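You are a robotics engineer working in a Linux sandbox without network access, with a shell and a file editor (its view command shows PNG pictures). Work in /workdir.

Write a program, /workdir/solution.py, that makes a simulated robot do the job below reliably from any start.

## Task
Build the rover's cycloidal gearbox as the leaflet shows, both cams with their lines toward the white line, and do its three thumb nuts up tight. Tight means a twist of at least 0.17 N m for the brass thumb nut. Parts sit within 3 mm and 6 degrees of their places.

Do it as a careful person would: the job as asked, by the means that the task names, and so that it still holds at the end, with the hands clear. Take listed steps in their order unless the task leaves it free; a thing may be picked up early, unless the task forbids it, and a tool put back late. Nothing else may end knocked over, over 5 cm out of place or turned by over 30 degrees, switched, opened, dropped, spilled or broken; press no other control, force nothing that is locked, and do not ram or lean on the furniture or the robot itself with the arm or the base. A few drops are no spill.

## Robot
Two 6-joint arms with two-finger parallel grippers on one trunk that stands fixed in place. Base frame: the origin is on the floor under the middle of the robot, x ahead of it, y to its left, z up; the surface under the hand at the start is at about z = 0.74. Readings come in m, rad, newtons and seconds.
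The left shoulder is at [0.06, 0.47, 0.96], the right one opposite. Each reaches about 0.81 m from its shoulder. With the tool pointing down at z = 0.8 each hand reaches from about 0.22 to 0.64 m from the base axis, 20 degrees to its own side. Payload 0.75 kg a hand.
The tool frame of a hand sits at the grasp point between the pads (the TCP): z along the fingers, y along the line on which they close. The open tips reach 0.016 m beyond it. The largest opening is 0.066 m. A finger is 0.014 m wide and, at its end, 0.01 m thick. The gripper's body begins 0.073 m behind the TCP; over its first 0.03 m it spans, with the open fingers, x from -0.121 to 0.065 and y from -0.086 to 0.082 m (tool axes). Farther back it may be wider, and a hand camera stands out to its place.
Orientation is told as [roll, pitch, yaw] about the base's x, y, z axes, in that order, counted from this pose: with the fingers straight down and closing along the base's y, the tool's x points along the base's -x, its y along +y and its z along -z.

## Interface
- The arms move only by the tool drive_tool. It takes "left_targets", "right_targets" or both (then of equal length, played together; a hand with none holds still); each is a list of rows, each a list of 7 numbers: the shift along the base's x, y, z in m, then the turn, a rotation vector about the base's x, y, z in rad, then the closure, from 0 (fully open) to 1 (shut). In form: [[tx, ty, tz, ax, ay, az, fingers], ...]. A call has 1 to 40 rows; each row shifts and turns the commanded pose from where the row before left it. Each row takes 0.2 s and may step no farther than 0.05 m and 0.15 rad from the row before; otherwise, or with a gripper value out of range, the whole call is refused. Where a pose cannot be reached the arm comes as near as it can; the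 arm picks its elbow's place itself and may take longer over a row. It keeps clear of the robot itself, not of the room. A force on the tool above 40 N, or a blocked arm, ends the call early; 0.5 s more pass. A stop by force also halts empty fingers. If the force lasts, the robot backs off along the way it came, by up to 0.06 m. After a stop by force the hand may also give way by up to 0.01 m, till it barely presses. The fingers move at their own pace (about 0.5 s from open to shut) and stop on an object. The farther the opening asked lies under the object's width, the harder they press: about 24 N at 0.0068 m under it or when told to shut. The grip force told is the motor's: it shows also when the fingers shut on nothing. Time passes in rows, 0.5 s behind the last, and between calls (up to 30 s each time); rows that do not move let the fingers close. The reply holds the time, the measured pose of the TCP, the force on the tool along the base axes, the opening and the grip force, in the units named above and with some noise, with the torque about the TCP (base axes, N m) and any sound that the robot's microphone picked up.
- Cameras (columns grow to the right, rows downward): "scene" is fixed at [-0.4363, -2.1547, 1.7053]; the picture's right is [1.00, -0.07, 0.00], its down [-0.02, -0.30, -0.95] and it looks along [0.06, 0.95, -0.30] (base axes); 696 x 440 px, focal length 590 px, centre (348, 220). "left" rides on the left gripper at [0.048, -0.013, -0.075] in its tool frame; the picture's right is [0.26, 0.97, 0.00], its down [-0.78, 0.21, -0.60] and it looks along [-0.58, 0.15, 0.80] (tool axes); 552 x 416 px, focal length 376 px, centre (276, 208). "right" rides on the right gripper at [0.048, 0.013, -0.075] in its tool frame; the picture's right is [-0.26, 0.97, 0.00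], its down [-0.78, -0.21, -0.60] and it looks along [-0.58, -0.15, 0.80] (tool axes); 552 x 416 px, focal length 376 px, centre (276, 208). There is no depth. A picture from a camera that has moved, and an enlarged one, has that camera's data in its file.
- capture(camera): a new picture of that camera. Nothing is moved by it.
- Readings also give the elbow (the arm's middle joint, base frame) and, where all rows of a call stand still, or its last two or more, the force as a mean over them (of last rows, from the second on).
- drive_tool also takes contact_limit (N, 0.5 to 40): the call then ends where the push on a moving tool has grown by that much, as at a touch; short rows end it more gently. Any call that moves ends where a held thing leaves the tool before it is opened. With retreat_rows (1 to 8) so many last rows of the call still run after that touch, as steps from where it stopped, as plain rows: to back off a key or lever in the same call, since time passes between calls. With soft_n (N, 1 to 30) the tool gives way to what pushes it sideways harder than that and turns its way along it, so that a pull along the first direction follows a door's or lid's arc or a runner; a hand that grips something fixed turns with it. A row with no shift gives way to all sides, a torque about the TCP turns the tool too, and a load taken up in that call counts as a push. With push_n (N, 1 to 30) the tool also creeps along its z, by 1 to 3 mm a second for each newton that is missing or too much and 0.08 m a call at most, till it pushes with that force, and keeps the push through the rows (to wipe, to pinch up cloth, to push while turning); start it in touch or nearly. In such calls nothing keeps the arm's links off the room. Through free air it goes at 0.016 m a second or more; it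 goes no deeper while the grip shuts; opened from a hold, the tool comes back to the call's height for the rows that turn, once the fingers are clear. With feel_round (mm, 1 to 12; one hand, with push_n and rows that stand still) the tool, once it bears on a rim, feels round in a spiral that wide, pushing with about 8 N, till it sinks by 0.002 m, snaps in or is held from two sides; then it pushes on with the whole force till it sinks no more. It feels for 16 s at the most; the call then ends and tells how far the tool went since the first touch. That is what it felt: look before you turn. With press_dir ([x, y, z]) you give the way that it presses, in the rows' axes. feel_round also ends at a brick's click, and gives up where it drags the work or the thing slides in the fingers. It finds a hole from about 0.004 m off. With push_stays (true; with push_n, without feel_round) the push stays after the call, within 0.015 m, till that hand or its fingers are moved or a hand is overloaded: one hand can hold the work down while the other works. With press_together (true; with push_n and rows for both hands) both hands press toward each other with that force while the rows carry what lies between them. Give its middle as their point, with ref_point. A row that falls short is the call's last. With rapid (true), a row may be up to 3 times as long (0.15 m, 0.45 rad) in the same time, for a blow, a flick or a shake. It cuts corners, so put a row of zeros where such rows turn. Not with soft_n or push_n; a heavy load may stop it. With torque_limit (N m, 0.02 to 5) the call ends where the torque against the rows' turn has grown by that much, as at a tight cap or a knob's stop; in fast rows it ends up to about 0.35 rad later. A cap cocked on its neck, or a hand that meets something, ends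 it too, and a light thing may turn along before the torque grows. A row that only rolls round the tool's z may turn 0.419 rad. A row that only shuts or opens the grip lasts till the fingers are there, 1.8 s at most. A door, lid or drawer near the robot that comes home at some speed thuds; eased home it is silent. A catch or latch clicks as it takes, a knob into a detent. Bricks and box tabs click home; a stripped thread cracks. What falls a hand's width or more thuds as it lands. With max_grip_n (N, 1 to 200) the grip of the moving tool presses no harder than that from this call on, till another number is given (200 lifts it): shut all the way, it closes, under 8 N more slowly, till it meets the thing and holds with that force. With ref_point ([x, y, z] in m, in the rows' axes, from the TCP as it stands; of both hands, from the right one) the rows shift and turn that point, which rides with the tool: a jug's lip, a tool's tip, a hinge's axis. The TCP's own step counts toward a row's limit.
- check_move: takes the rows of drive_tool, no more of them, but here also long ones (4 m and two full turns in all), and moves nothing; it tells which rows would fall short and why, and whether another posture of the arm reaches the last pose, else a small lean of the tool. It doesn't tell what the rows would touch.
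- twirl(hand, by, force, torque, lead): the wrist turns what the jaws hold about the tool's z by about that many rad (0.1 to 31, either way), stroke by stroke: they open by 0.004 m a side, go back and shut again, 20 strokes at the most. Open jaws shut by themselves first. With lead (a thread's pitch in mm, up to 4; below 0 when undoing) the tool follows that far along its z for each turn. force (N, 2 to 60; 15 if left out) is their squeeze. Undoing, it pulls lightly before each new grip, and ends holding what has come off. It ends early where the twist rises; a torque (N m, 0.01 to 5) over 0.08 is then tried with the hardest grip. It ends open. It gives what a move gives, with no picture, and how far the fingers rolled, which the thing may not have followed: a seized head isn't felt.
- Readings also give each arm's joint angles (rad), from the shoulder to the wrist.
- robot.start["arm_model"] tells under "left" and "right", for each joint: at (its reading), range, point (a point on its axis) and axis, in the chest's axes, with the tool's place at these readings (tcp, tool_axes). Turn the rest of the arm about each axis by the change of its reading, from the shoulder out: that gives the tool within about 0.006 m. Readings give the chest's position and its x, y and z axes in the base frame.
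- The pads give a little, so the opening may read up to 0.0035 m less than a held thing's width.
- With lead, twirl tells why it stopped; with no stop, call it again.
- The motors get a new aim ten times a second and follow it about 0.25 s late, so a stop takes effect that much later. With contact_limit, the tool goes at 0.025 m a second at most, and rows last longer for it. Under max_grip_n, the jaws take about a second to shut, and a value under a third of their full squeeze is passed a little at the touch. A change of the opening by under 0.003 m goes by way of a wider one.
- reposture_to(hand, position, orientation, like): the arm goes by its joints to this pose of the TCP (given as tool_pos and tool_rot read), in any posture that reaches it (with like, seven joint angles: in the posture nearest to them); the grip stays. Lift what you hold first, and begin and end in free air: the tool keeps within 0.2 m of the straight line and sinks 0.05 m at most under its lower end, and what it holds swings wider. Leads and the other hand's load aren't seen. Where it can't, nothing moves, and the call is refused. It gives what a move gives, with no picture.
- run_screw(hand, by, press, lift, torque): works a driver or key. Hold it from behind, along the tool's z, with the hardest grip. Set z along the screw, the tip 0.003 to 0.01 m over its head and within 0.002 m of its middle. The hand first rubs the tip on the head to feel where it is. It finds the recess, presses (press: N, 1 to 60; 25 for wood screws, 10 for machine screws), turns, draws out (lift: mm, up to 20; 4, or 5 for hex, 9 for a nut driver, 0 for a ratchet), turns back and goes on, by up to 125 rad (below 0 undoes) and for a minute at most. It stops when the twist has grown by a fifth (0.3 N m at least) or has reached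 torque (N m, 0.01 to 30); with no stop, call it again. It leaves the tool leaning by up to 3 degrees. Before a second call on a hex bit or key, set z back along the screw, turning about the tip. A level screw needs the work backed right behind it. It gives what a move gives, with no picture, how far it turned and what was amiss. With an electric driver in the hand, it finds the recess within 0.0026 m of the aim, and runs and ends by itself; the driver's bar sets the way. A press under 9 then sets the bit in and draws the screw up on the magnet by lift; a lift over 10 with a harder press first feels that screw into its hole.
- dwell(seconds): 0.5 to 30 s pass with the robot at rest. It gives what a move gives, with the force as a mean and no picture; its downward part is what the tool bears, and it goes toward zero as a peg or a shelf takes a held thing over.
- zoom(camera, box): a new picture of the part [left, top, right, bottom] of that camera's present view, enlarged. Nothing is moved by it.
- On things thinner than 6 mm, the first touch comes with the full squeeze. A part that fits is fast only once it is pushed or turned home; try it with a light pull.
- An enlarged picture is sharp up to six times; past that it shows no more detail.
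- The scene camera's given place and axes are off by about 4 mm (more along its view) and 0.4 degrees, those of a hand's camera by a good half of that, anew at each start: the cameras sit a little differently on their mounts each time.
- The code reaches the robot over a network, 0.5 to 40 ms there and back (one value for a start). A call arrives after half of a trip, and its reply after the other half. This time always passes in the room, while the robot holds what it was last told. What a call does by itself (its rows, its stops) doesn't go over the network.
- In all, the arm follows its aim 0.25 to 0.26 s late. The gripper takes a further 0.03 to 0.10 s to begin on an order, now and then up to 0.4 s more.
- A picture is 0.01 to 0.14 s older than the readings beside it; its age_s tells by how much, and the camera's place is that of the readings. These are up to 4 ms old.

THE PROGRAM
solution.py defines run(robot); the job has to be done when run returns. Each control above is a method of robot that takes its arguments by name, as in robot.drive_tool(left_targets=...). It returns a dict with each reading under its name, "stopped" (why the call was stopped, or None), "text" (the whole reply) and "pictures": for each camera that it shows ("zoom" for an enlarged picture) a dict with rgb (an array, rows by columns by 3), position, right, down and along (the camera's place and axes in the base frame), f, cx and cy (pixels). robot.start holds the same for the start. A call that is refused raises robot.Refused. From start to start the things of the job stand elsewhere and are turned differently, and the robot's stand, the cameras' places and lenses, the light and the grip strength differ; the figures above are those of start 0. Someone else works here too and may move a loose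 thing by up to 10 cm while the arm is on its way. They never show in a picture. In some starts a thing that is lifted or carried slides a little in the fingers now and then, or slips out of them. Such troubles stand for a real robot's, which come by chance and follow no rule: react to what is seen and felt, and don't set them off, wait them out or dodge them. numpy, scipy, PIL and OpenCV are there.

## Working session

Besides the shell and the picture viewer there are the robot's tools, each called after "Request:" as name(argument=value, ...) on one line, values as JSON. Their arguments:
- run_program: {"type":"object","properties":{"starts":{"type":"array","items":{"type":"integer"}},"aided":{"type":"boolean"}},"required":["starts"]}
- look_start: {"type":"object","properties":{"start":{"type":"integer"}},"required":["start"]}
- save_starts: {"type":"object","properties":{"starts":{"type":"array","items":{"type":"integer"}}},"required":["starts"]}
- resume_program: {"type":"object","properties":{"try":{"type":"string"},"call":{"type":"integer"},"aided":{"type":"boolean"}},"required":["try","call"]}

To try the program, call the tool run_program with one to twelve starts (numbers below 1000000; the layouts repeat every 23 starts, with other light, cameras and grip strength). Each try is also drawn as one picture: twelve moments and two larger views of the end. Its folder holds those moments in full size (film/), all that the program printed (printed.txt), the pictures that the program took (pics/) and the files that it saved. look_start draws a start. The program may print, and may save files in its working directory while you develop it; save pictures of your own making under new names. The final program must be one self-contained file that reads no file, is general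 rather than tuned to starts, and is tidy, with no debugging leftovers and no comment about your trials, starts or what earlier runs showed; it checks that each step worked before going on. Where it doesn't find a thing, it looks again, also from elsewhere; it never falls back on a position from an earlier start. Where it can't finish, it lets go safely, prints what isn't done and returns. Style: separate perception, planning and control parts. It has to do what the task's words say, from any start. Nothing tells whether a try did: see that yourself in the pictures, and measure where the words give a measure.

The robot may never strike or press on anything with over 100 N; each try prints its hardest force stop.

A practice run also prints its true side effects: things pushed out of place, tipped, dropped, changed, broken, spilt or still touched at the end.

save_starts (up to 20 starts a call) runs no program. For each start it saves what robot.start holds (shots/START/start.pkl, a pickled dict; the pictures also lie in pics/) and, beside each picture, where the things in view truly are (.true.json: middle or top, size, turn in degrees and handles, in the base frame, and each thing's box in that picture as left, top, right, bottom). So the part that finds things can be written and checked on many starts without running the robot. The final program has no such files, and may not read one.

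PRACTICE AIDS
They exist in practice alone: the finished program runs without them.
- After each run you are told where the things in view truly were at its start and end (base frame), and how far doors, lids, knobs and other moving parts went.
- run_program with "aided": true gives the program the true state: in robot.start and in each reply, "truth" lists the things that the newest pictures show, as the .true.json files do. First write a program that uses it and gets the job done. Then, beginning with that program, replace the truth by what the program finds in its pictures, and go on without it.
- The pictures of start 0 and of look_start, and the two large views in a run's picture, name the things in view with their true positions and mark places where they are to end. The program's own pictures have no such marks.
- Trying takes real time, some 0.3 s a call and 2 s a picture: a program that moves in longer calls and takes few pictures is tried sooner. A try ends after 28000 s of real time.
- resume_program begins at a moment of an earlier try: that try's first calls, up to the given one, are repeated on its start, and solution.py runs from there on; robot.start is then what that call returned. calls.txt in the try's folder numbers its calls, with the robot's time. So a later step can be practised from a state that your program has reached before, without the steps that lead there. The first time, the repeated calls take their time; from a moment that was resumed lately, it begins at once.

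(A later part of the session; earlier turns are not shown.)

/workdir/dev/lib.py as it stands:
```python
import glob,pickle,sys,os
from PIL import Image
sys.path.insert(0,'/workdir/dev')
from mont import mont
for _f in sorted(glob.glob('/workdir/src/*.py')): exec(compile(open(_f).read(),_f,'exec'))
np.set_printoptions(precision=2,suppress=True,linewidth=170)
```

```bash
cd /workdir; cat src/44_plan.py src/50_arm.py
```

```text
# ======================================================================================
# Planning: which hand takes which part, and how
# ======================================================================================

CARRY_Z = PLATE_Z + 70.0
STROKE_STEP = 7.5 * DEG
TILTS = np.array([-30, -20, -10, 0, 6, 12, 18, 24, 30, 36, 42, 48, 53]) * DEG


@dataclass(eq=False)
class Seat:
    """Where a part belongs in the housing's frame. Coming down, it meets what it fits on at the height mouth."""
    kind: Kind
    pose: np.ndarray
    mouth: float


def seat_at(kind, x, y, z, mouth, yaw=0.0):
    return Seat(kind, pose_of((x, y, z), yaw=yaw), mouth)


STEPS = [
    [seat_at(GOLD_CAM, ECCENTRIC, 0, 0, 15.8)],
    [seat_at(BEARING, ECCENTRIC, 0, 0, LAYER)],
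    [seat_at(ORANGE_DISC, ECCENTRIC, 0, 0, LAYER)],
    [seat_at(RED_CAM, -ECCENTRIC, 0, LAYER, 15.8)],
    [seat_at(BEARING, -ECCENTRIC, 0, LAYER, 2 * LAYER)],
    [seat_at(BLUE_DISC, -ECCENTRIC, 0, LAYER, 2 * LAYER)],
    [seat_at(ROLLER, *PINS[k], 0, 21.0) for k in (0, 3, 5, 2, 4, 1, 6)],
    [seat_at(HUB, 0, 0, 1.1, 2 * LAYER)],
    [seat_at(COVER, 0, 0, SHOULDER_Z, STUD_TOP, 30 * DEG)],
    [seat_at(NUT, *stud, SHOULDER_Z + LAYER, STUD_TOP - 1) for stud in STUDS],
]


@dataclass(eq=False)
class Grip:
    """A way to hold a part. Grips of one family differ only by the part's symmetry."""
    pose: np.ndarray    # the tool's pose in the part's frame
    width: float
    opening: float      # how far the fingers open on their way down
    tip: float          # the height of the fingertips on the part
    family: int
    cost: float


def pad_place(tilt, tip, top):
    """The tilted tool's position at which the pads end at the height tip and their part under top is centred on the origin."""
    pad = np.array([(x, 0, FINGER_END - depth) for x in np.linspace(-PAD_HALF, PAD_HALF, 29) for depth in np.arange(0, 30, 0.5)])
    pad = pad @ hand_turn(0, tilt).T
    lift = tip - pad[:, 2].min()
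    return np.array([-pad[pad[:, 2] + lift < top, 0].mean(), 0, lift])


def grips_of(kind, *holds):
    """Each hold gives width, opening, first heading, heading step, the pads' middle, tip height and cost."""
    grips, families = [], {}
    for (number, (width, opening, first, step, middle, tip, cost)), tilt in itertools.product(enumerate(holds), TILTS):
        pose = pose_of(pad_place(tilt, tip, kind.shape.top - 0.7) + (middle, 0, 0), hand_turn(0, tilt))
        for heading in range(first, first + 360, step):
            family = families.setdefault((number, tilt, heading % round(kind.period / DEG) if kind.period else 0), len(families))
            grips.append(Grip(pose_of(yaw=heading * DEG) @ pose, width, opening, tip, family, cost + (tilt / 0.5) ** 2))
    return grips


def disc_holds(valley):
    """A disc is held across two lobes, either straight opposite or beside a valley."""
    opposite = [(64.2, MAX_OPENING, valley, 60, middle, 1.2, 1.0 + 0.03 * middle ** 2) for middle in (-4, 0, 4)]
    return opposite + [(58.2, MAX_OPENING, valley + 30, 60, middle, 1.2, 0.01 * (abs(middle) - 10) ** 2) for middle in (-13, -10, -7, 0, 7, 10, 13)]


GRIPS = {kind: grips_of(kind, *holds) for kind, holds in {
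    GOLD_CAM: [(17.2, 26, 0, 15, 0, 1.2, 0)],
    RED_CAM: [(17.2, 26, 0, 15, 0, 1.2, 0)],
    BEARING: [(25.1, 34, 0, 15, 0, 1.2, 0)],
    ORANGE_DISC: disc_holds(0),
    BLUE_DISC: disc_holds(30),
    ROLLER: [(16.0, 25, 0, 15, 0, 12.5, 0)],
    HUB: [(18.9, 29, 0, 60, 0, 32, 0)],
    COVER: [(18.0, 28, first, 120, middle, 1.2, 0) for first, middle in ((0, 57), (180, -57))],
    NUT: [(24.4, 34, 0, 15, 0, 6.0, 0)],
}.items()}


@dataclass(eq=False)
class Move:
    """One hand takes a part to a seat, where it lets go drop above it, or else to a place on the table."""
    cost: float
    arm: object
    part: Part
    grip: Grip
    goal: np.ndarray
    seat: Seat = None
    drop: float = 0.0


class Planner:
    def __init__(self, arms, bench):
        self.arms, self.bench = arms, bench

    def strains(self, arm, kind, places):
        """For each of the part's places and each grip, the strain of standing there and of carrying the part above it."""
        tools = places[..., None, :, :] @ np.array([grip.pose for grip in GRIPS[kind]])
        raised = tools.copy()
        raised[..., 2, 3] += np.maximum(CARRY_Z - places[..., None, 2, 3], 0)
        return arm.linkage.strain(tools) + np.where(np.isfinite(arm.linkage.strain(raised, MAX_STRETCH + 13)), 0, np.inf)

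    def costs(self, arm, part, place, leaving):
        """For each grip, the cost of taking the part from a place or leaving it there."""
        grips = GRIPS[part.kind]
        costs = self.strains(arm, part.kind, place) + [grip.cost for grip in grips]
        chosen = np.flatnonzero(np.isfinite(costs))
        if len(chosen):
            tools = place @ np.array([grips[k].pose for k in chosen])
            openings = [min(grips[k].width + 2, MAX_OPENING) if leaving else grips[k].opening for k in chosen]
            room = self.bench.room(tools, openings, part, place[0, 3] + part.kind.shape.radius + 8)
            costs[chosen] += np.where(room > 0.15, np.maximum(room, 0.15) ** -2, np.inf)
        return costs

    def seat_costs(self, arm, part, seat):
        """For each grip, the cost of seating the part, and how far above its seat it is best let go."""
        drops = np.array([drop for drop in (0, 1.5, 3, 4.5) if seat.mouth - seat.pose[2, 3] - drop > 3])
        costs = np.array([self.costs(arm, part, shifted(self.bench.housing @ seat.pose, UP * drop), True) + 0.2 * drop for drop in drops])
        return costs.min(0), drops[costs.argmin(0)]

    def pair(self, arm, part, taking, leaving, place):
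        """The best move from the costs of each grip at both ends, and the grip at its far end."""
        grips = GRIPS[part.kind]
        totals = taking + family_best(part.kind, leaving)
        first = totals.argmin()
        second = np.where([grip.family == grips[first].family for grip in grips], leaving, np.inf).argmin()
        return Move(totals[first], arm, part, grips[first], place @ grips[second].pose @ inverse(grips[first].pose)), second

    def direct(self, part, seat, seating):
        moves = []
        for arm in self.arms:
            move, second = self.pair(arm, part, self.costs(arm, part, part.pose, False), seating[arm][0], self.bench.housing @ seat.pose)
            move.seat, move.drop = seat, seating[arm][1][second]
            moves.append(move)
        return min(moves, key=lambda move: move.cost)

    def staged(self, part, seating):
        """The best move to a free place on the table, its cost counting the move from there to the seat."""
        kind, spots = part.kind, self.bench.free_spots(part)
        yaws = np.arange(0, kind.period or 1, min(kind.period / 3, 30 * DEG) or 1)
        places = np.array([pose_of((*spot, TABLE_Z), yaw=yaw) for spot in spots for yaw in yaws])
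        taking = {arm: self.costs(arm, part, part.pose, False) for arm in self.arms}
        strains = {arm: self.strains(arm, kind, places) + [grip.cost for grip in GRIPS[kind]] for arm in self.arms}
        hopes = sum(np.min([(strains[arm] + family_best(kind, end[arm])).min(1) for arm in self.arms], 0)
                    for end in (taking, {arm: seating[arm][0] for arm in self.arms}))
        moves = []
        for place in places[np.argsort(hopes + length(places[:, :2, 3] - part.pose[:2, 3]) / 2000)[:12]]:
            there = {arm: self.costs(arm, part, place, False) for arm in self.arms}
            onward = min((there[arm] + family_best(kind, seating[arm][0])).min() for arm in self.arms)
            for arm in self.arms:
                move = self.pair(arm, part, taking[arm], there[arm], place)[0]
                move.cost = 0.4 * move.cost + onward + 1.5
                moves.append(move)
        return min(moves, key=lambda move: move.cost)

    def next_move(self, seat, may_stage=True):
        """The best move toward filling a seat."""
        parts = self.bench.loose(seat.kind)
        seating = {arm: self.seat_costs(arm, parts[0], seat) for arm in self.arms}
        best = min((self.direct(part, seat, seating) for part in parts), key=lambda move: move.cost)
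        if best.cost > (3 if may_stage else 1e6):
            best = min(best, self.staged(best.part, seating), key=lambda move: move.cost)
        if not np.isfinite(best.cost):
            raise Trouble(f"there is no way to bring the {seat.kind.name} to its seat")
        return best

    def turning(self, nut):
        """The hand that can turn a nut on its stud farthest in one stroke, and its poses from the nut's foot, clockwise."""
        headings, best = np.arange(2 * TURN, 0, -STROKE_STEP), (0.0, None, None)
        for arm, tilt in itertools.product(self.arms, TILTS[TILTS >= 0]):
            grip = pose_of(pad_place(tilt, 6.5, 15), hand_turn(0, tilt))
            poses = np.array([pose_of(yaw=heading) @ grip for heading in headings])
            tools = pose_of(nut.pose[:3, 3]) @ poses
            possible = (arm.linkage.strain(tools, MAX_STRETCH - 6) < 1.2) & (self.bench.room(tools, 34, nut, slack=2) > 1)
            runs, count = ndimage.label(possible)
            for run in (runs == number + 1 for number in range(count)):
                worth = run.sum() / (1 + 2 * tilt)
                if worth > best[0]:
                    best = (worth, arm, poses[run])
        if best[0] < 3:
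            raise Trouble("no hand can turn the nut")
        return best[1:]


def view_pose(arm, point, distance, turn):
    """The tool's pose with these axes that has the point in the camera's view, above the fingertips."""
    sight = arm.mount[:3, :3] @ [0, -0.2, 0.98]
    return pose_of(point - turn @ (arm.mount[:3, 3] + sight * distance), turn)


def best_view(arm, bench, point, distance, steepness=2.0, shunned=()):
    """A handy pose from which to look at a point: steeply down, and from another side than the shunned cameras."""
    bearing = arm.linkage.bearing(point)
    poses = np.array([view_pose(arm, point, distance * farther, hand_turn(bearing + heading, tilt, roll)) for farther, heading, tilt, roll in
                      itertools.product((1, 1.25, 1.6), (-0.6, 0, 0.6), np.arange(-0.6, 0.9, 0.15), (0, -0.9, 0.9, -1.8, 1.8, -2.6, 2.6))])
    sights = (poses @ arm.mount)[:, :3, 3] - point
    costs = arm.linkage.strain(poses) + steepness * np.arccos(sights[:, 2] / length(sights)) ** 2 + 2 * (length(sights) / distance - 1)
    costs += 0.08 * (3 - np.einsum("nij,ij->n", poses[:, :3, :3], arm.tool()[:3, :3]))
    for camera in shunned:
        costs += 3 * np.exp(-(length(sights + point - camera[:3, 3]) / (0.6 * distance)) ** 2)
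    for k in np.argsort(costs)[:np.isfinite(costs).sum()]:
        if poses[k, 2, 3] > CARRY_Z + 15 and bench.room(poses[k:k + 1], MAX_OPENING, slack=10)[0] > 1:
            return poses[k]
    raise Trouble(f"the {arm.side} arm finds no place to look from")


def family_best(kind, costs):
    """For each grip, the least cost in its family."""
    families = np.array([grip.family for grip in GRIPS[kind]])
    best = np.full(families.max() + 1, np.inf)
    np.minimum.at(best, families, costs)
    return best[families]


# ======================================================================================
# Control: one arm
# ======================================================================================

FRICTION_BAND = np.array([5.0, 12.5, 10.0, 3.0, 3.5, 7.0]) / 1000
JOINT_STIFFNESS = np.array([43.0, 265, 227, 10, 37, 10]) * 1000


def closure_for(opening):
    return float(np.clip(1 - opening / MAX_OPENING, 0, 1))


class Arm:
    """Moves one soft arm. It keeps track of the command and makes up for sag and joint friction."""

    def __init__(self, robot, side):
        self.robot, self.side, start = robot, side, robot.start
        chest = pose_of(np.array(start["chest position"]) * 1000, rot(rotvec(np.array(start["chest axes"], float).T)))
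        self.linkage = Linkage(start["arm_model"][side], chest)
        self.offsets, self.closure = np.zeros(6), 0.0
        self.band, self.droop = FRICTION_BAND.copy(), np.zeros(6)
        self.read(start)
        self.command, self.adrift = self.joints.copy(), True
        given = start["pictures"][side]
        camera = pose_of(np.array(given["position"]) * 1000, rot(rotvec(np.c_[given["right"], given["down"], given["along"]])))
        self.given_mount = self.mount = inverse(self.tool()) @ camera

    def read(self, reply):
        roll, pitch, yaw = reply[f"{self.side}_tool_rot"]
        turn = rot([0, 0, yaw]) @ rot([0, pitch, 0]) @ rot([roll, 0, 0]) @ FINGERS_DOWN
        angles = np.array(reply[f"{self.side}_joint angles"])[MOVING_JOINTS]
        joints = self.linkage.solve(pose_of(np.array(reply[f"{self.side}_tool_pos"]) * 1000, turn), angles)
        self.joints = angles if joints is None else joints
        self.opening = reply[f"{self.side}_gripper_width"] * 1000
        self.reply = reply

    def tool(self):
        """Where the tool truly is, as far as calibration tells."""
        return self.linkage.forward(self.joints + self.offsets)[0]

    def look(self):
        """A view: a new picture and the camera's pose. It follows a move, which leaves fresh readings."""
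        picture = Picture(self.robot.capture(camera=self.side)["pictures"][self.side])
        picture.mask_fingers(self.opening, self.mount, 3)
        return picture, self.tool() @ self.mount

    def reposture(self, pose):
        """Goes to a pose of the readings; afterwards the command is known exactly."""
        turn = pose[:3, :3] @ FINGERS_DOWN
        angles = [np.arctan2(turn[2, 1], turn[2, 2]), -np.arcsin(turn[2, 0]), np.arctan2(turn[1, 0], turn[0, 0])]
        like = np.insert(self.linkage.solve(pose, self.joints), 2, 0)
        self.read(self.robot.reposture_to(hand=self.side, position=(pose[:3, 3] / 1000).tolist(),
                                          orientation=[float(a) for a in angles], like=like.tolist()))
        self.command, self.adrift = self.linkage.solve(pose, self.joints), False

    def regain(self):
        """After an early stop the command is known only roughly; in free air this makes it exact again."""
        if self.adrift:
            self.reposture(self.linkage.forward(self.neutral(self.joints + self.offsets))[0])

    def play(self, commands, **options):
        """Sends joint commands, one a row where the step allows it."""
        poses = [self.linkage.forward(joints)[0] for joints in [self.command, *commands]]
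        rows = []
        for step in (difference(b, a) for a, b in zip(poses, poses[1:])):
            count = int(max(length(step[:3]) / 49, length(step[3:]) / 0.148)) + 1
            rows += [[*(step[:3] / 1000 / count).tolist(), *(step[3:] / count).tolist(), float(self.closure)]] * count
        for first in range(0, len(rows), 40):
            self.read(self.robot.drive_tool(**{f"{self.side}_targets": rows[first:first + 40]}, **options))
            if self.reply["stopped"] or "out of reach" in self.reply["text"]:
                self.command, self.adrift = self.neutral(self.joints + self.offsets), True
                raise Stopped(f"the {self.side} arm ended a move early: {self.reply['stopped'] or 'it fell short of a pose'}")
        self.command = np.array(commands[-1])

    def neutral(self, joints):
        """The command under which the arm rests at these true joint angles."""
        return joints - self.offsets - self.linkage.sag(joints) - self.droop

    def bend(self, joints):
        """How far the command must lie beyond the joints for each newton that the tool presses down."""
        return -self.linkage.forward(joints)[1][2] / JOINT_STIFFNESS

    def follow(self, path, push=None, load=0.0, **options):
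        """Takes the true joint angles along a path. The command leads by the friction, and lets up at the end.

        With push, the tool then presses down with so many newtons; with load, it does so all the way.
        Without either, the path is in free air and teaches the friction."""
        path = np.array([self.joints + self.offsets, *path])
        ways = np.clip(np.diff(path, axis=0) / 4e-4, -1, 1)
        neutral = np.array([self.neutral(joints) + load * self.bend(joints) for joints in path])
        commands = [neutral[0] + ways[0] * self.band, *(neutral[1:] + ways * self.band)]
        if push:
            commands += [commands[-1] + push * share * self.bend(path[-1]) for share in np.linspace(0, 1, 2 + int(push / 2))[1:]]
        self.play(commands + [commands[-1]] * 2 + [neutral[-1]], **options)
        if push is None and not load:
            miss = np.clip(self.joints + self.offsets - path[-1], -0.01, 0.01) * (abs(ways[-1]) == 1)
            self.droop = np.clip(self.droop + 0.17 * miss, -0.012, 0.012)
            self.band = np.clip(self.band - 0.17 * miss * ways[-1], 0.5 * FRICTION_BAND, 2 * FRICTION_BAND)

    def line(self, pose, start, speed=40.0):
        """Joint angles, one set a row, along the straight line from the start angles to a pose."""
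        here, path = self.linkage.forward(start)[0], [start]
        step = difference(pose, here)
        count = int(max(length(step[:3]) / speed, length(step[3:]) / 0.13)) + 1
        for share in np.arange(1, count + 1) / count:
            path.append(self.linkage.solve(nudged(here, step * share), path[-1]))
            if path[-1] is None:
                raise Trouble(f"the {self.side} arm cannot reach along a line")
        return path[1:]

    def arc(self, pose, start):
        """Joint angles along the way that the joints take by themselves to a pose, lifted where it would dip."""
        goal = self.linkage.posture(pose, MAX_STRETCH + 8)
        if goal is None:
            raise Trouble(f"the {self.side} arm cannot reach a pose")
        probes = [self.linkage.forward(start + (goal - start) * share)[0] for share in np.linspace(0, 1, 7)]
        steps = np.array([difference(b, a) for a, b in zip(probes, probes[1:])])
        count = int(6 * max(length(steps[:, :3]).max() / 44, length(steps[:, 3:]).max() / 0.135)) + 1
        path = []
        for share in np.arange(1, count + 1) / count:
            joints = start + (goal - start) * share
            passing = self.linkage.forward(joints)[0]
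            dip = (1 - share) * probes[0][2, 3] + share * pose[2, 3] - passing[2, 3]
            lifted = self.linkage.solve(shifted(passing, UP * dip), joints) if dip > 0.1 else None
            path.append(joints if lifted is None else lifted)
        return path

    def travel(self, pose, before=(), after=()):
        """Goes straight through the poses before, swings over to the pose, and goes straight through those after."""
        path = [self.joints + self.offsets]
        for stop in before:
            path += self.line(stop, path[-1])
        path += self.arc(pose, path[-1])
        for stop in after:
            path += self.line(stop, path[-1], 25)
        self.follow(path[1:-1] + [0.25 * path[-2] + 0.75 * path[-1], path[-1]])

    def slide(self, pose, speed=10.0, push=None):
        self.follow(self.line(pose, self.joints + self.offsets, speed), push)

    def inch(self, goals, point, push=None, leeway=1.2 * DEG):
        """Takes a point of the tool through nearby goals. The waist and the elbow, whose friction is hard to
        foresee, stay still as long as the wrist can stand in for them without leaning the tool beyond the leeway."""
        start = self.joints + self.offsets
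        for still in ((WAIST, ELBOW), (ELBOW,), (WAIST,), ()):
            free, path, lean = [k for k in range(6) if k not in still], [start], 0.0
            for goal in goals:
                joints = path[-1].copy()
                for _ in range(3):
                    tool, rates = self.linkage.forward(joints)
                    miss = np.r_[apply(goal, point) - apply(tool, point), difference(goal, tool)[3:]]
                    rates[:3] += np.cross(rates[3:].T, tool[:3, :3] @ point).T
                    weights = np.array([1, 1, 1, 3, 3, 30])
                    joints[free] += np.linalg.lstsq(rates[:, free] * weights[:, None], miss * weights, rcond=None)[0]
                path.append(joints)
                lean = max(lean, length(miss[3:]))
            if lean < leeway:
                break
        self.follow(path[1:], push)

    def set_opening(self, opening, squeeze=200):
        """Moves the fingers, with the arm pushing on nothing; they press with so many newtons at most."""
        self.closure = closure_for(opening)
        self.play([self.neutral(self.joints + self.offsets)] * 2, max_grip_n=squeeze)
```

```bash
cd /workdir; cat src/52_hand.py src/60_job.py; cat dev/harness.py dev/mk.py dev/x8.py dev/nt.sh dev/build.py
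```

```text
# ======================================================================================
# Control: one hand at work
# ======================================================================================

class Hand(Arm):
    """An arm that takes parts and sets them down. held is the pose of its part in the tool frame."""

    def __init__(self, robot, side, bench):
        super().__init__(robot, side)
        self.bench, self.part, self.held, self.grip = bench, None, None, None
        self.home = pose_of((290, np.sign(self.linkage.shoulder[1]) * 440, 1030), FINGERS_DOWN)
        self.parked = False

    def raised(self, pose):
        """The pose at the height where the hand and its part clear everything, drawn in if it is too far out."""
        lowest = pose[2, 3] - 17 if self.part is None else min(pose[2, 3] - 17, (pose @ self.held)[2, 3])
        pose = shifted(pose, UP * max(CARRY_Z - 5 - lowest, 0))
        return shifted(pose, -max(self.linkage.stretch(pose) - MAX_STRETCH, 0) * np.r_[polar(1, self.linkage.bearing(self.linkage.wrist(pose))), 0])

    def go(self, pose, opening=None):
        """Goes up, over and down to a pose; the fingers take the opening once they are up."""
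        here, up, over = self.tool(), self.raised(self.tool()), self.raised(pose)
        before = [up] if up[2, 3] > here[2, 3] + 1 else []
        if opening is not None and closure_for(opening) != self.closure:
            if before:
                self.slide(before.pop(), 30)
            self.closure = closure_for(opening)
        self.travel(over, before, [pose] if over[2, 3] > pose[2, 3] + 1 else [])
        self.parked = False

    def park(self):
        if not self.parked:
            self.go(self.home)
            self.parked = True

    def rise(self, height):
        self.slide(shifted(self.tool(), UP * height), 6)

    def approach(self, move):
        """Goes over the part and looks at it. Tells whether it stands where the move expects it."""
        part, goal = move.part, move.part.pose @ move.grip.pose
        above = shifted(goal, UP * (part.kind.shape.top - move.grip.tip + 13))
        back = above @ pose_of((8, 0, -14))
        choices = [(pose, opening) for pose in (back, above) for opening in (MAX_OPENING, 50, move.grip.opening) if opening >= move.grip.opening]
        rooms = self.bench.room(np.array([pose for pose, _ in choices]), [opening for _, opening in choices], part, goal[0, 3] + 30, 6)
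        pose, opening = choices[np.minimum(rooms, 1).argmax()]
        self.go(pose, opening)
        return self.locate(part, 12)

    def locate(self, part, reach):
        """Looks for a loose part near its known place; tells whether it is there."""
        standing = pose_of((*part.pose[:2, 3], TABLE_Z), part.pose[:3, :3])
        fit = fit_near_table(part.kind, standing, self.look(), self.bench.bodies(part), reach)
        if fit.score < 0.55 or fit.count < 30:
            return False
        turn = wrap(yaw_of(fit.pose) - yaw_of(part.pose), part.kind.period) if part.kind.period else 0
        part.pose = pose_of(fit.pose[:3, 3], yaw=yaw_of(part.pose) + turn)
        return True

    def take(self, move):
        """Grips the part that the hand has approached."""
        part, grip, pads = move.part, move.grip, UP * FINGER_END
        depth = min(part.kind.shape.top - grip.tip, 9)
        self.closure = closure_for(grip.opening)
        self.slide(shifted(part.pose @ grip.pose, UP * (part.kind.shape.top - grip.tip + 5)))
        for _ in range(6):
            if not self.locate(part, 3):
                raise Trouble(f"the {part.kind.name} is not where it was seen")
            goal = part.pose @ grip.pose
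            self.inch([shifted(goal, UP * height) for height in np.linspace(part.kind.shape.top - grip.tip + 3, 0, 4)], pads, 0)
            for _ in range(3):
                miss = apply(self.tool(), pads) - apply(goal, pads)
                if length(miss[:2]) < 1.8 and abs(miss[2]) < 1.3 or miss[2] > depth - 2:
                    break
                self.inch([shifted(goal, -0.6 * miss * UP)], pads, 0)
            if miss[2] < min(depth - 2, 3):
                break
            self.inch([shifted(goal, UP * (part.kind.shape.top - grip.tip + 5))], pads)
        else:
            raise Trouble(f"the fingers do not get down beside the {part.kind.name}")
        self.set_opening(0)
        if not grip.width - 5 < self.opening < grip.width + 2:
            self.set_opening(grip.opening)
            raise Trouble(f"the grip on the {part.kind.name} is not as wide as the part")
        self.part, self.grip, self.held = part, grip, inverse(self.tool()) @ part.pose
        self.held[1, 3] = inverse(grip.pose)[1, 3]
        self.check_held(self.look()[0])

    def check_held(self, picture):
        """Finds how the part sits in the fingers."""
        if self.opening < self.grip.width - 6:
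            raise Trouble(f"the {self.part.kind.name} has slipped out of the fingers")
        fit = fit_held(self.part.kind, self.held, (picture, self.mount))
        if fit.score < 0.3:
            raise Trouble(f"the {self.part.kind.name} is not to be seen in the fingers")
        self.held = fit.pose

    def let_go(self):
        self.part.pose = self.tool() @ self.held
        self.set_opening(min(self.grip.width + 2.5, MAX_OPENING))
        self.part = None

    def set_down(self, place):
        """Stands the held part on the table."""
        part = self.part
        self.go(shifted(place, UP * 12) @ inverse(self.held))
        self.check_held(self.look()[0])
        self.slide(place @ inverse(self.held), 3, 2)
        self.let_go()
        part.pose = pose_of((*part.pose[:2, 3], TABLE_Z), yaw=yaw_of(part.pose))
        self.rise(part.kind.shape.top - self.grip.tip + 6)

    def sight_housing(self, view):
        """The housing's pose as this view has it, which is truer for this posture than the calibrated one."""
        others = self.bench.bodies(self.part)[1:] + ([] if self.part is None else [(self.part.kind.shape, self.tool() @ self.held)])
        fit = fit_shape(HOUSING, self.bench.housing, [view], spread(1.0, 1.0, 0.2 * DEG, 0.2 * DEG), others)
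        return fit.pose if fit.score > 0.5 and fit.count > 80 else self.bench.housing

    def enter(self, seat, goal):
        """Brings the held part over its seat and into its mouth; goal is its seated pose in the housing's frame."""
        rim = seat.mouth - seat.pose[2, 3]
        self.go(shifted(self.bench.housing @ goal, UP * (rim + 7)) @ inverse(self.held))
        trim = np.zeros(3)
        for attempt in range(16):
            view = self.look()
            self.check_held(view[0])
            target = self.sight_housing(view) @ goal
            aim = shifted(target, np.r_[polar(0.25 * max(attempt - 2, 0) ** 0.7, 2.4 * attempt), 0])
            self.inch([shifted(aim, trim + UP * (rim + height)) @ inverse(self.held) for height in (3, 2, 0.5, -1, -3)], self.held[:3, 3], 3)
            miss = (self.tool() @ self.held)[:3, 3] - target[:3, 3]
            if rim - 3 < miss[2] < rim - 0.8 and length(miss[:2]) < 2:
                self.inch([shifted(self.tool(), -2 * UP)], self.held[:3, 3], 5)
                miss = (self.tool() @ self.held)[:3, 3] - target[:3, 3]
            if miss[2] < rim - 3 and length(miss[:2]) < 3:
                return target
            trim[:2] -= 0.3 * np.clip(miss[:2] - aim[:2, 3] + target[:2, 3], -2, 2)
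            self.inch([shifted(self.tool(), UP * (rim + height - miss[2])) for height in (2, 4)], self.held[:3, 3], 0)
        raise Trouble(f"the {seat.kind.name} does not go into its seat")

    def sink(self, target, drop):
        """Lowers the entered part until it may be let go, and no nearer to the target than drop."""
        for push in (0, 3, 6, 10):
            short = (self.tool() @ self.held)[2, 3] - target[2, 3]
            if short < (5.5 if self.part.kind.period != TURN else 1.5):
                return
            self.slide(shifted(self.tool(), UP * (drop - short)), 2.5, push)
        raise Trouble(f"the {self.part.kind.name} sticks on its way down")

    def inspect(self, part, seat):
        """The fit of a part at its seat, in the housing's frame."""
        view = self.look()
        housing = self.sight_housing(view)
        fit = fit_at_seat(part.kind, housing @ seat.pose, [view], self.bench.bodies(part))
        fit.pose = inverse(housing) @ fit.pose
        return fit

    def swing(self, poses, **options):
        path = [self.joints + self.offsets]
        for pose in poses:
            path.append(self.linkage.solve(pose, path[-1]))
        self.follow(path[1:], **options)


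# ======================================================================================
# Control: the job
# ======================================================================================

HOUSING_GUESS = np.array([450.0, -20.0, PLATE_Z])
CALIBRATION_LOOKS = ((330, 0, 0, 0), (300, 0, 0.25, 0.9), (300, 0, 0.25, -0.9), (240, 0, 0.3, 0), (400, 0.3, 0.45, 0),
                     (230, 0.5, 0.4, 1.6), (230, -0.5, 0.4, -1.6), (220, 0, 0.65, 2.6), (220, 0, 0.65, -2.6), (200, 0, 0.2, 0))


class Job:
    def __init__(self, robot):
        self.bench = Bench()
        self.hands = [Hand(robot, side, self.bench) for side in ("left", "right")]
        self.calibration, self.planner = Calibration(self.hands), Planner(self.hands, self.bench)

    def use(self, hand):
        for other in self.hands:
            if other is not hand:
                other.park()
        return hand

    def prepare(self):
        for hand in self.hands[::-1]:
            hand.reposture(hand.home)
            hand.parked = True
        views = []
        for hand in self.hands:
            self.calibrate(self.use(hand))
            views += self.survey(hand)
        self.bench.parts = merge_sightings([part for view in views for part in spot_parts(view, KINDS, self.bench.housing)], [])

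    def calibrate(self, hand):
        """Looks at the hand's own fingers, then at the housing from all round."""
        for opening in (20, MAX_OPENING):
            hand.set_opening(opening)
            fit = find_fingers(hand.look()[0], hand.opening, hand.mount)
            if fit.score > 0.7:
                self.calibration.add_fingers(hand, fit)
        seen = 0
        for distance, heading, tilt, roll in CALIBRATION_LOOKS:
            point = HOUSING_GUESS if self.bench.housing is None else self.bench.housing[:3, 3]
            poses = [view_pose(hand, point, distance * farther, hand_turn(hand.linkage.bearing(point) + heading, tilt + more, roll))
                     for farther in (1, 1.2, 1.4) for more in np.arange(0, 0.5, 0.05)]
            pose = next((pose for pose in poses if pose[2, 3] > PLATE_Z + 30 and np.isfinite(hand.linkage.strain(pose))), None)
            if pose is not None:
                hand.go(pose)
                view = hand.look()
                fit = seen and track_housing(view, self.bench.housing, seen < 4) or find_housing(view)
                if fit:
                    self.calibration.add_housing(hand, view[1], fit)
                    self.bench.housing, seen = self.calibration.housing, seen + 1
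        if seen < 5:
            raise Trouble(f"the {hand.side} camera does not find the housing")

    def survey(self, hand):
        """Views of the hand's half of the table."""
        side, views = np.sign(hand.linkage.shoulder[1]), []
        for row, y in enumerate((60, 230, 400)):
            for x in (-140, 0, 135)[::1 - 2 * (row % 2)]:
                point = np.r_[self.bench.housing[:2, 3] + (x, side * (y + 60 * (x == 0 and row == 0))), TABLE_Z]
                hand.go(best_view(hand, self.bench, point, 320, 1.0), MAX_OPENING)
                views.append(hand.look())
        return views

    def look_for(self, kind, near):
        """Looks round for a missing part, first near a place and then all over the table."""
        centre = self.bench.housing[:2, 3]
        grid = [centre + (x, y) for x in (-140, 0, 135) for y in (-400, -260, -120, 0, 120, 260, 400) if x or y]
        taken = []
        for xy in [near, near] + sorted(grid, key=lambda xy: length(xy - near)):
            hand = self.use(min(self.hands, key=lambda hand: length(hand.linkage.shoulder[:2] - xy)))
            hand.go(best_view(hand, self.bench, np.r_[xy, TABLE_Z], 300, 2.0, taken[-1:]), MAX_OPENING)
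            view = hand.look()
            taken.append(view[1])
            self.bench.parts = merge_sightings([part for part in spot_parts(view, [kind], self.bench.housing) if part.score > 0.7], self.bench.parts)
            if sum(part.kind is kind for part in self.bench.parts) == kind.count:
                return
        raise Trouble(f"a {kind.name} is nowhere to be seen")

    def fill(self, seat):
        may_stage = True
        for _ in range(6):
            move = self.planner.next_move(seat, may_stage)
            hand, part = self.use(move.arm), move.part
            if not hand.approach(move):
                self.bench.parts.remove(part)
                self.look_for(part.kind, part.pose[:2, 3])
                continue
            hand.take(move)
            if move.seat is None:
                hand.set_down(move.goal)
                may_stage = False
                continue
            hand.sink(hand.enter(seat, inverse(self.bench.housing) @ move.goal), move.drop)
            hand.let_go()
            part.pose, part.placed = self.bench.housing @ seat.pose, True
            hand.rise(part.kind.shape.top - move.grip.tip + 16)
            hand.inspect(part, seat)
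            return


import pickle,base64,traceback,time,zlib
np.set_printoptions(precision=2,suppress=True,linewidth=170)
LOG=[];CALLS=[0];LINES=[]
def note(*a):
    LINES.append('%d '%CALLS[0]+' '.join(('%.2f'%x if isinstance(x,float) else str(x)) for x in a))
class Proxy:
    Refused=Exception
    def __init__(s,r): s.r=r;s.start=r.start;s.Refused=r.Refused
    def __getattr__(s,n):
        f=getattr(s.r,n)
        def g(**k):
            o=f(**k);CALLS[0]+=1
            LOG.append(('call',CALLS[0],n,k,{a:b for a,b in o.items() if a!='pictures'}));return o
        return g
def traced(cls,name,after):
    f=getattr(cls,name) if cls else globals()[name]
    def g(*a,**k):
        o=f(*a,**k);after(o,*a,**k);return o
    setattr(cls,name,g) if cls else globals().__setitem__(name,g)
KN={k.name:k for k in KINDS}
def dump(job):
    return dict(calls=CALLS[0],start={k:(v if k!='pictures' else {c:{a:b for a,b in p.items() if a!='rgb'} for c,p in v.items()}) for k,v in job.hands[0].robot.start.items()},
        hands=[{k:v for k,v in vars(h).items() if k not in('robot','bench','linkage','part','grip','reply')} for h in job.hands],housing=job.bench.housing,
        parts=[(p.kind.name,{k:v for k,v in vars(p).items() if k!='kind'}) for p in job.bench.parts])
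def restore(robot,st):
    robot.start=st['start'];job=Job(robot);CALLS[0]=st['calls'];job.bench.housing=st['housing'];job.bench.parts=[Part(KN[n],**d) for n,d in st['parts']]
    for h,d in zip(job.hands,st['hands']): vars(h).update(d)
    return job
def _look(o,h): LOG.append(('look',CALLS[0],h.side,o[1].copy(),h.mount.copy(),h.opening,dict(f=o[0].f,cx=o[0].centre[0]+.5,cy=o[0].centre[1]+.5),h.part and h.part.kind.name,h.held,h.bench.housing,[(p.kind.name,p.pose.copy(),p.placed) for p in h.bench.parts]))
traced(Arm,'look',_look)
def _follow(o,h,path,*a,**k): LOG.append(('follow',CALLS[0],h.side,np.array(path),h.joints+h.offsets,h.part and h.part.kind.name))
traced(Arm,'follow',_follow)
def _move(m,*a,**k): note('MOVE',m.part.kind.name,m.arm.side,'tilt %d'%round(-np.arcsin(m.grip.pose[2,0])/DEG),'cost',float(m.cost),'w',m.grip.width,'drop',m.drop,'seat' if m.seat else 'stage',m.part.pose[:2,3].round())
traced(Planner,'next_move',_move)
def _held(f,kind,held,*a,**k): d=difference(f.pose,held);note(' held',f.score,f.count,d[:3],d[3:]/DEG)
traced(None,'fit_held',_held)
def _tab(f,kind,pose,view,others,reach,*a):
    d=difference(f.pose,pose);note(' locate',f.score,f.count,d[:3],'%.1f'%(d[5]/DEG))
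traced(None,'fit_near_table',_tab)
def _inch(o,h,goals,point,*a,**k): note(' inch',apply(h.tool(),point)-apply(goals[-1],point),difference(h.tool(),goals[-1])[3:]/DEG)
traced(Arm,'inch',_inch)
traced(Hand,'sight_housing',lambda o,h,*a:note(' housing',difference(o,h.bench.housing)[:3],difference(o,h.bench.housing)[3:]/DEG))
traced(Hand,'sink',lambda o,h,t,d:note(' sink',(h.tool()@h.held)[:3,3]-t[:3,3]))
traced(Hand,'inspect',lambda f,h,p,s:note('INSPECT',p.kind.name,f.score,f.count,difference(f.pose,s.pose)[:3],difference(f.pose,s.pose)[3:]/DEG))
traced(Job,'look_for',lambda o,j,k,n:note('FOUND',k.name,n,j.bench.parts[-1].pose[:2,3]))
traced(Arm,'set_opening',lambda o,h,w,*a:note(' opening',float(w),h.opening,h.reply[h.side+'_finger_force']))
def run(robot):
    robot=Proxy(robot);states={}
    try:
        if STATE: job=restore(robot,pickle.loads(zlib.decompress(base64.b64decode(STATE))))
        else: job=Job(robot);job.prepare();print(len(job.bench.parts),'parts',job.bench.housing[:2,3])
        states[CALLS[0]]=pickle.dumps(dump(job));note('STATE')
        for n,seat in enumerate(sum(STEPS,[])):
            if FIRST<=n<LAST:
                job.fill(seat);states[CALLS[0]]=pickle.dumps(dump(job));note('STATE',n+1)
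        job.use(None)
    except Exception: print(traceback.format_exc()[-330:])
    pickle.dump((LOG,states),open('log.pkl','wb'));open('notes.txt','w').write('\n'.join(LINES)+'\n')
"""mk.py FIRST LAST [run call] [extra.py]: builds a practice solution"""
import glob,sys,pickle,base64,zlib
a=sys.argv[1:];extra=''.join(open(x).read() for x in a if x.endswith('.py'));a=[x for x in a if not x.endswith('.py')]
src=''.join(open(f).read() for f in sorted(glob.glob('/workdir/src/*.py')))
st=base64.b64encode(zlib.compress(pickle.load(open(f'/workdir/runs/{a[2]}/log.pkl','rb'))[1][int(a[3])])) if len(a)>2 else None
src+=f'\nFIRST,LAST={a[0]},{a[1]}\nSTATE={st!r}\n'+open('/workdir/dev/harness.py').read()+extra
open('/workdir/solution.py','w').write(src);compile(src,'solution.py','exec')
def run(robot):
    robot=Proxy(robot);states={}
    job=restore(robot,pickle.loads(zlib.decompress(base64.b64decode(STATE))))
    def snd(h): return [l[:75] for l in h.reply['text'].split('\n') if not l.startswith(('left','right','chest','time'))] or ''
    try:
        seat=STEPS[9][2];nut=[p for p in job.bench.parts if p.kind is NUT and p.placed][0];h,poses=job.planner.turning(nut);h.adrift=False;foot=nut.pose[:3,3].copy();foot[2]=826.6
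        def stroke(angle,step,limit,**k):
            h.swing([pose_of(foot)@poses[0]],push=0);h.set_opening(0);T=h.tool()
            try: h.swing([pose_of(foot,yaw=-a)@poses[0] for a in np.arange(step,angle+1e-6,step)],push=0,torque_limit=limit,**k)
            except Stopped: pass
            a=-difference(h.tool(),T)[5] if angle<3 else (-difference(h.tool(),T)[5])%TURN
            print(angle,step,limit,'turned %.2f'%a,h.reply[h.side+'_wrist_torque'][2],(h.tool()[:3,:3].T@(h.tool()[:3,3]-T[:3,3])).round(1),snd(h));st=h.reply['stopped']
            h.set_opening(34)
            if h.adrift: h.rise(40);h.regain();h.slide(pose_of(foot+25*UP,yaw=-a)@poses[0]);h.slide(pose_of(foot,yaw=-a)@poses[0],6)
            h.swing([pose_of(foot,yaw=-b)@poses[0] for b in np.linspace(a,0,int(abs(a)/0.13)+2)],push=0);return st
        for k in range(8):
            if stroke(1.3,0.13,0.08): break
        for lim in (0.05,0.1,0.15,0.2,0.25,0.3,0.4):
            stroke(0.52,0.13,lim);stroke(0.4,0.04,lim)
        h.rise(22);f=h.inspect(nut,seat);print('nut',f.score,difference(f.pose,seat.pose)[:3])
    except Exception: print(traceback.format_exc()[-330:])
    pickle.dump((LOG,states),open('log.pkl','wb'));open('notes.txt','w').write('\n'.join(LINES)+'\n')
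#!/bin/bash
# nt.sh run from to : notes, compact
awk -v a=$2 -v b=$3 '$1>=a && $1<=b' /workdir/runs/$1/notes.txt | tr -s ' ' | sed 's/\[ /[/g;s/ \]/]/g' | awk '{ if ($2=="MOVE"||$2=="STATE"||$2=="held") printf "\n"; printf "%s; ", $0 }'; echo
import glob,sys
src=''.join(open(f).read() for f in sorted(glob.glob('/workdir/src/*.py')))
for extra in sys.argv[1:]: src+='\n'+open(extra).read()
open('/workdir/solution.py','w').write(src.rstrip()+'\n')
compile(src,'solution.py','exec');print(len(src.splitlines()),'lines')
```

```bash
cd /workdir; ls runs; cat dev/lk.py dev/t9.py dev/t13.py
```

```text
002_start1
003_start0
004_start0
005_start0
006_start0
006_start1
006_start4
007_start4
008_start0
008_start1
008_start4
009_start0
009_start1
009_start4
010_start0
010_start1
010_start4
011_start0
011_start1
011_start4
012_start0
012_start1
012_start10
012_start2
012_start3
012_start5
012_start6
012_start7
012_start8
012_start9
013_start1
014_start0
014_start10
014_start11
014_start2
014_start3
014_start5
014_start6
014_start7
014_start8
014_start9
015_start6
016_start0
016_start6
016_start9
017_start6
018_start6
019_start0
019_start6
019_start9
020_start6
021_start6
022_start6
023_start6
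024_start6
025_start6
026_start6
027_start6
028_start6
029_start6
030_start6
031_start6
from lib import *
KN={k.name:k for k in KINDS}
def looks(run):
    d=f'/workdir/runs/{run}';L,_=pickle.load(open(d+'/log.pkl','rb'));E=[e for e in L if e[0]=='look']
    files=[f for f in sorted(glob.glob(d+'/pics/*.png'),key=lambda f:int(f.split('/')[-1].split('_')[0])) if not f.split('/')[-1].startswith('000')][-len(E):]
    return {e[1]:(e,f) for e,f in zip(E,files)}
def view_of(ef):
    e,f=ef;p=Picture({**e[6],'rgb':np.array(Image.open(f).convert('RGB'))});p.mask_fingers(e[5],e[4],3);return p,e[3]
def draw(view,items,zoom=1):
    p,c=view;im=cv2.resize((255*(p.rgb/255)**0.65).astype(np.uint8),None,fx=zoom,fy=zoom,interpolation=cv2.INTER_CUBIC)
    for shape,pose in items:
        for u in Trace(shape,pose,p,c).at(pose)[0]: cv2.circle(im,tuple(int(round(x)) for x in (u+.5)*zoom-.5),0,(255,0,255),-1)
    return im
from sv import *
KN={k.name:k for k in KINDS}
for s in map(int,sys.argv[1:]):
    _,_,arms=load(s,());parts,H=pickle.load(open(f'lay{s}.pkl','rb'));b=Bench();b.housing=H;b.parts=[Part(KN[n],P) for n,P in parts];pl=Planner(list(arms.values()),b);t0=time.time();txt=''
    for seat in sum(STEPS,[]):
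        txt+=' '+seat.kind.name[:3]
        for k in range(3):
            try: m=pl.next_move(seat,k==0)
            except Trouble as e: txt+='!!';m=None;break
            tilt=np.arcsin(m.grip.pose[2,0])/DEG
            txt+='%s%s%d/%.1f'%('>' if k else ':',m.arm.side[0],round(-tilt),m.cost)+('d%.0f'%m.drop if m.drop and seat.kind is not ROLLER else '')+('w%d'%m.grip.width if seat.kind in(ORANGE_DISC,BLUE_DISC,COVER) else '')
            m.part.pose=m.goal
            if m.seat: m.part.placed=True;break
        if m is None: p=b.loose(seat.kind)[0];p.pose=H@seat.pose;p.placed=True
    print(s,np.round(H[:2,3],-1),'%.0fs'%(time.time()-t0),txt,flush=True)
from sv import *
for s in map(int,sys.argv[1:]):
    v,H,_=load(s);parts=merge_sightings([p for w in v for p in spot_parts(w,KINDS,H)],[])
    old,_=pickle.load(open(f'lay{s}.pkl','rb'))
    print(s,len(parts),'min score %.2f'%min(p.score for p in parts),'new',[(p.kind.name,p.pose[:2,3].round()) for p in parts if min(length(P[:2,3]-p.pose[:2,3]) for n,P in old)>12],flush=True)
    pickle.dump(([(p.kind.name,p.pose) for p in parts],H),open(f'lay{s}.pkl','wb'))
```

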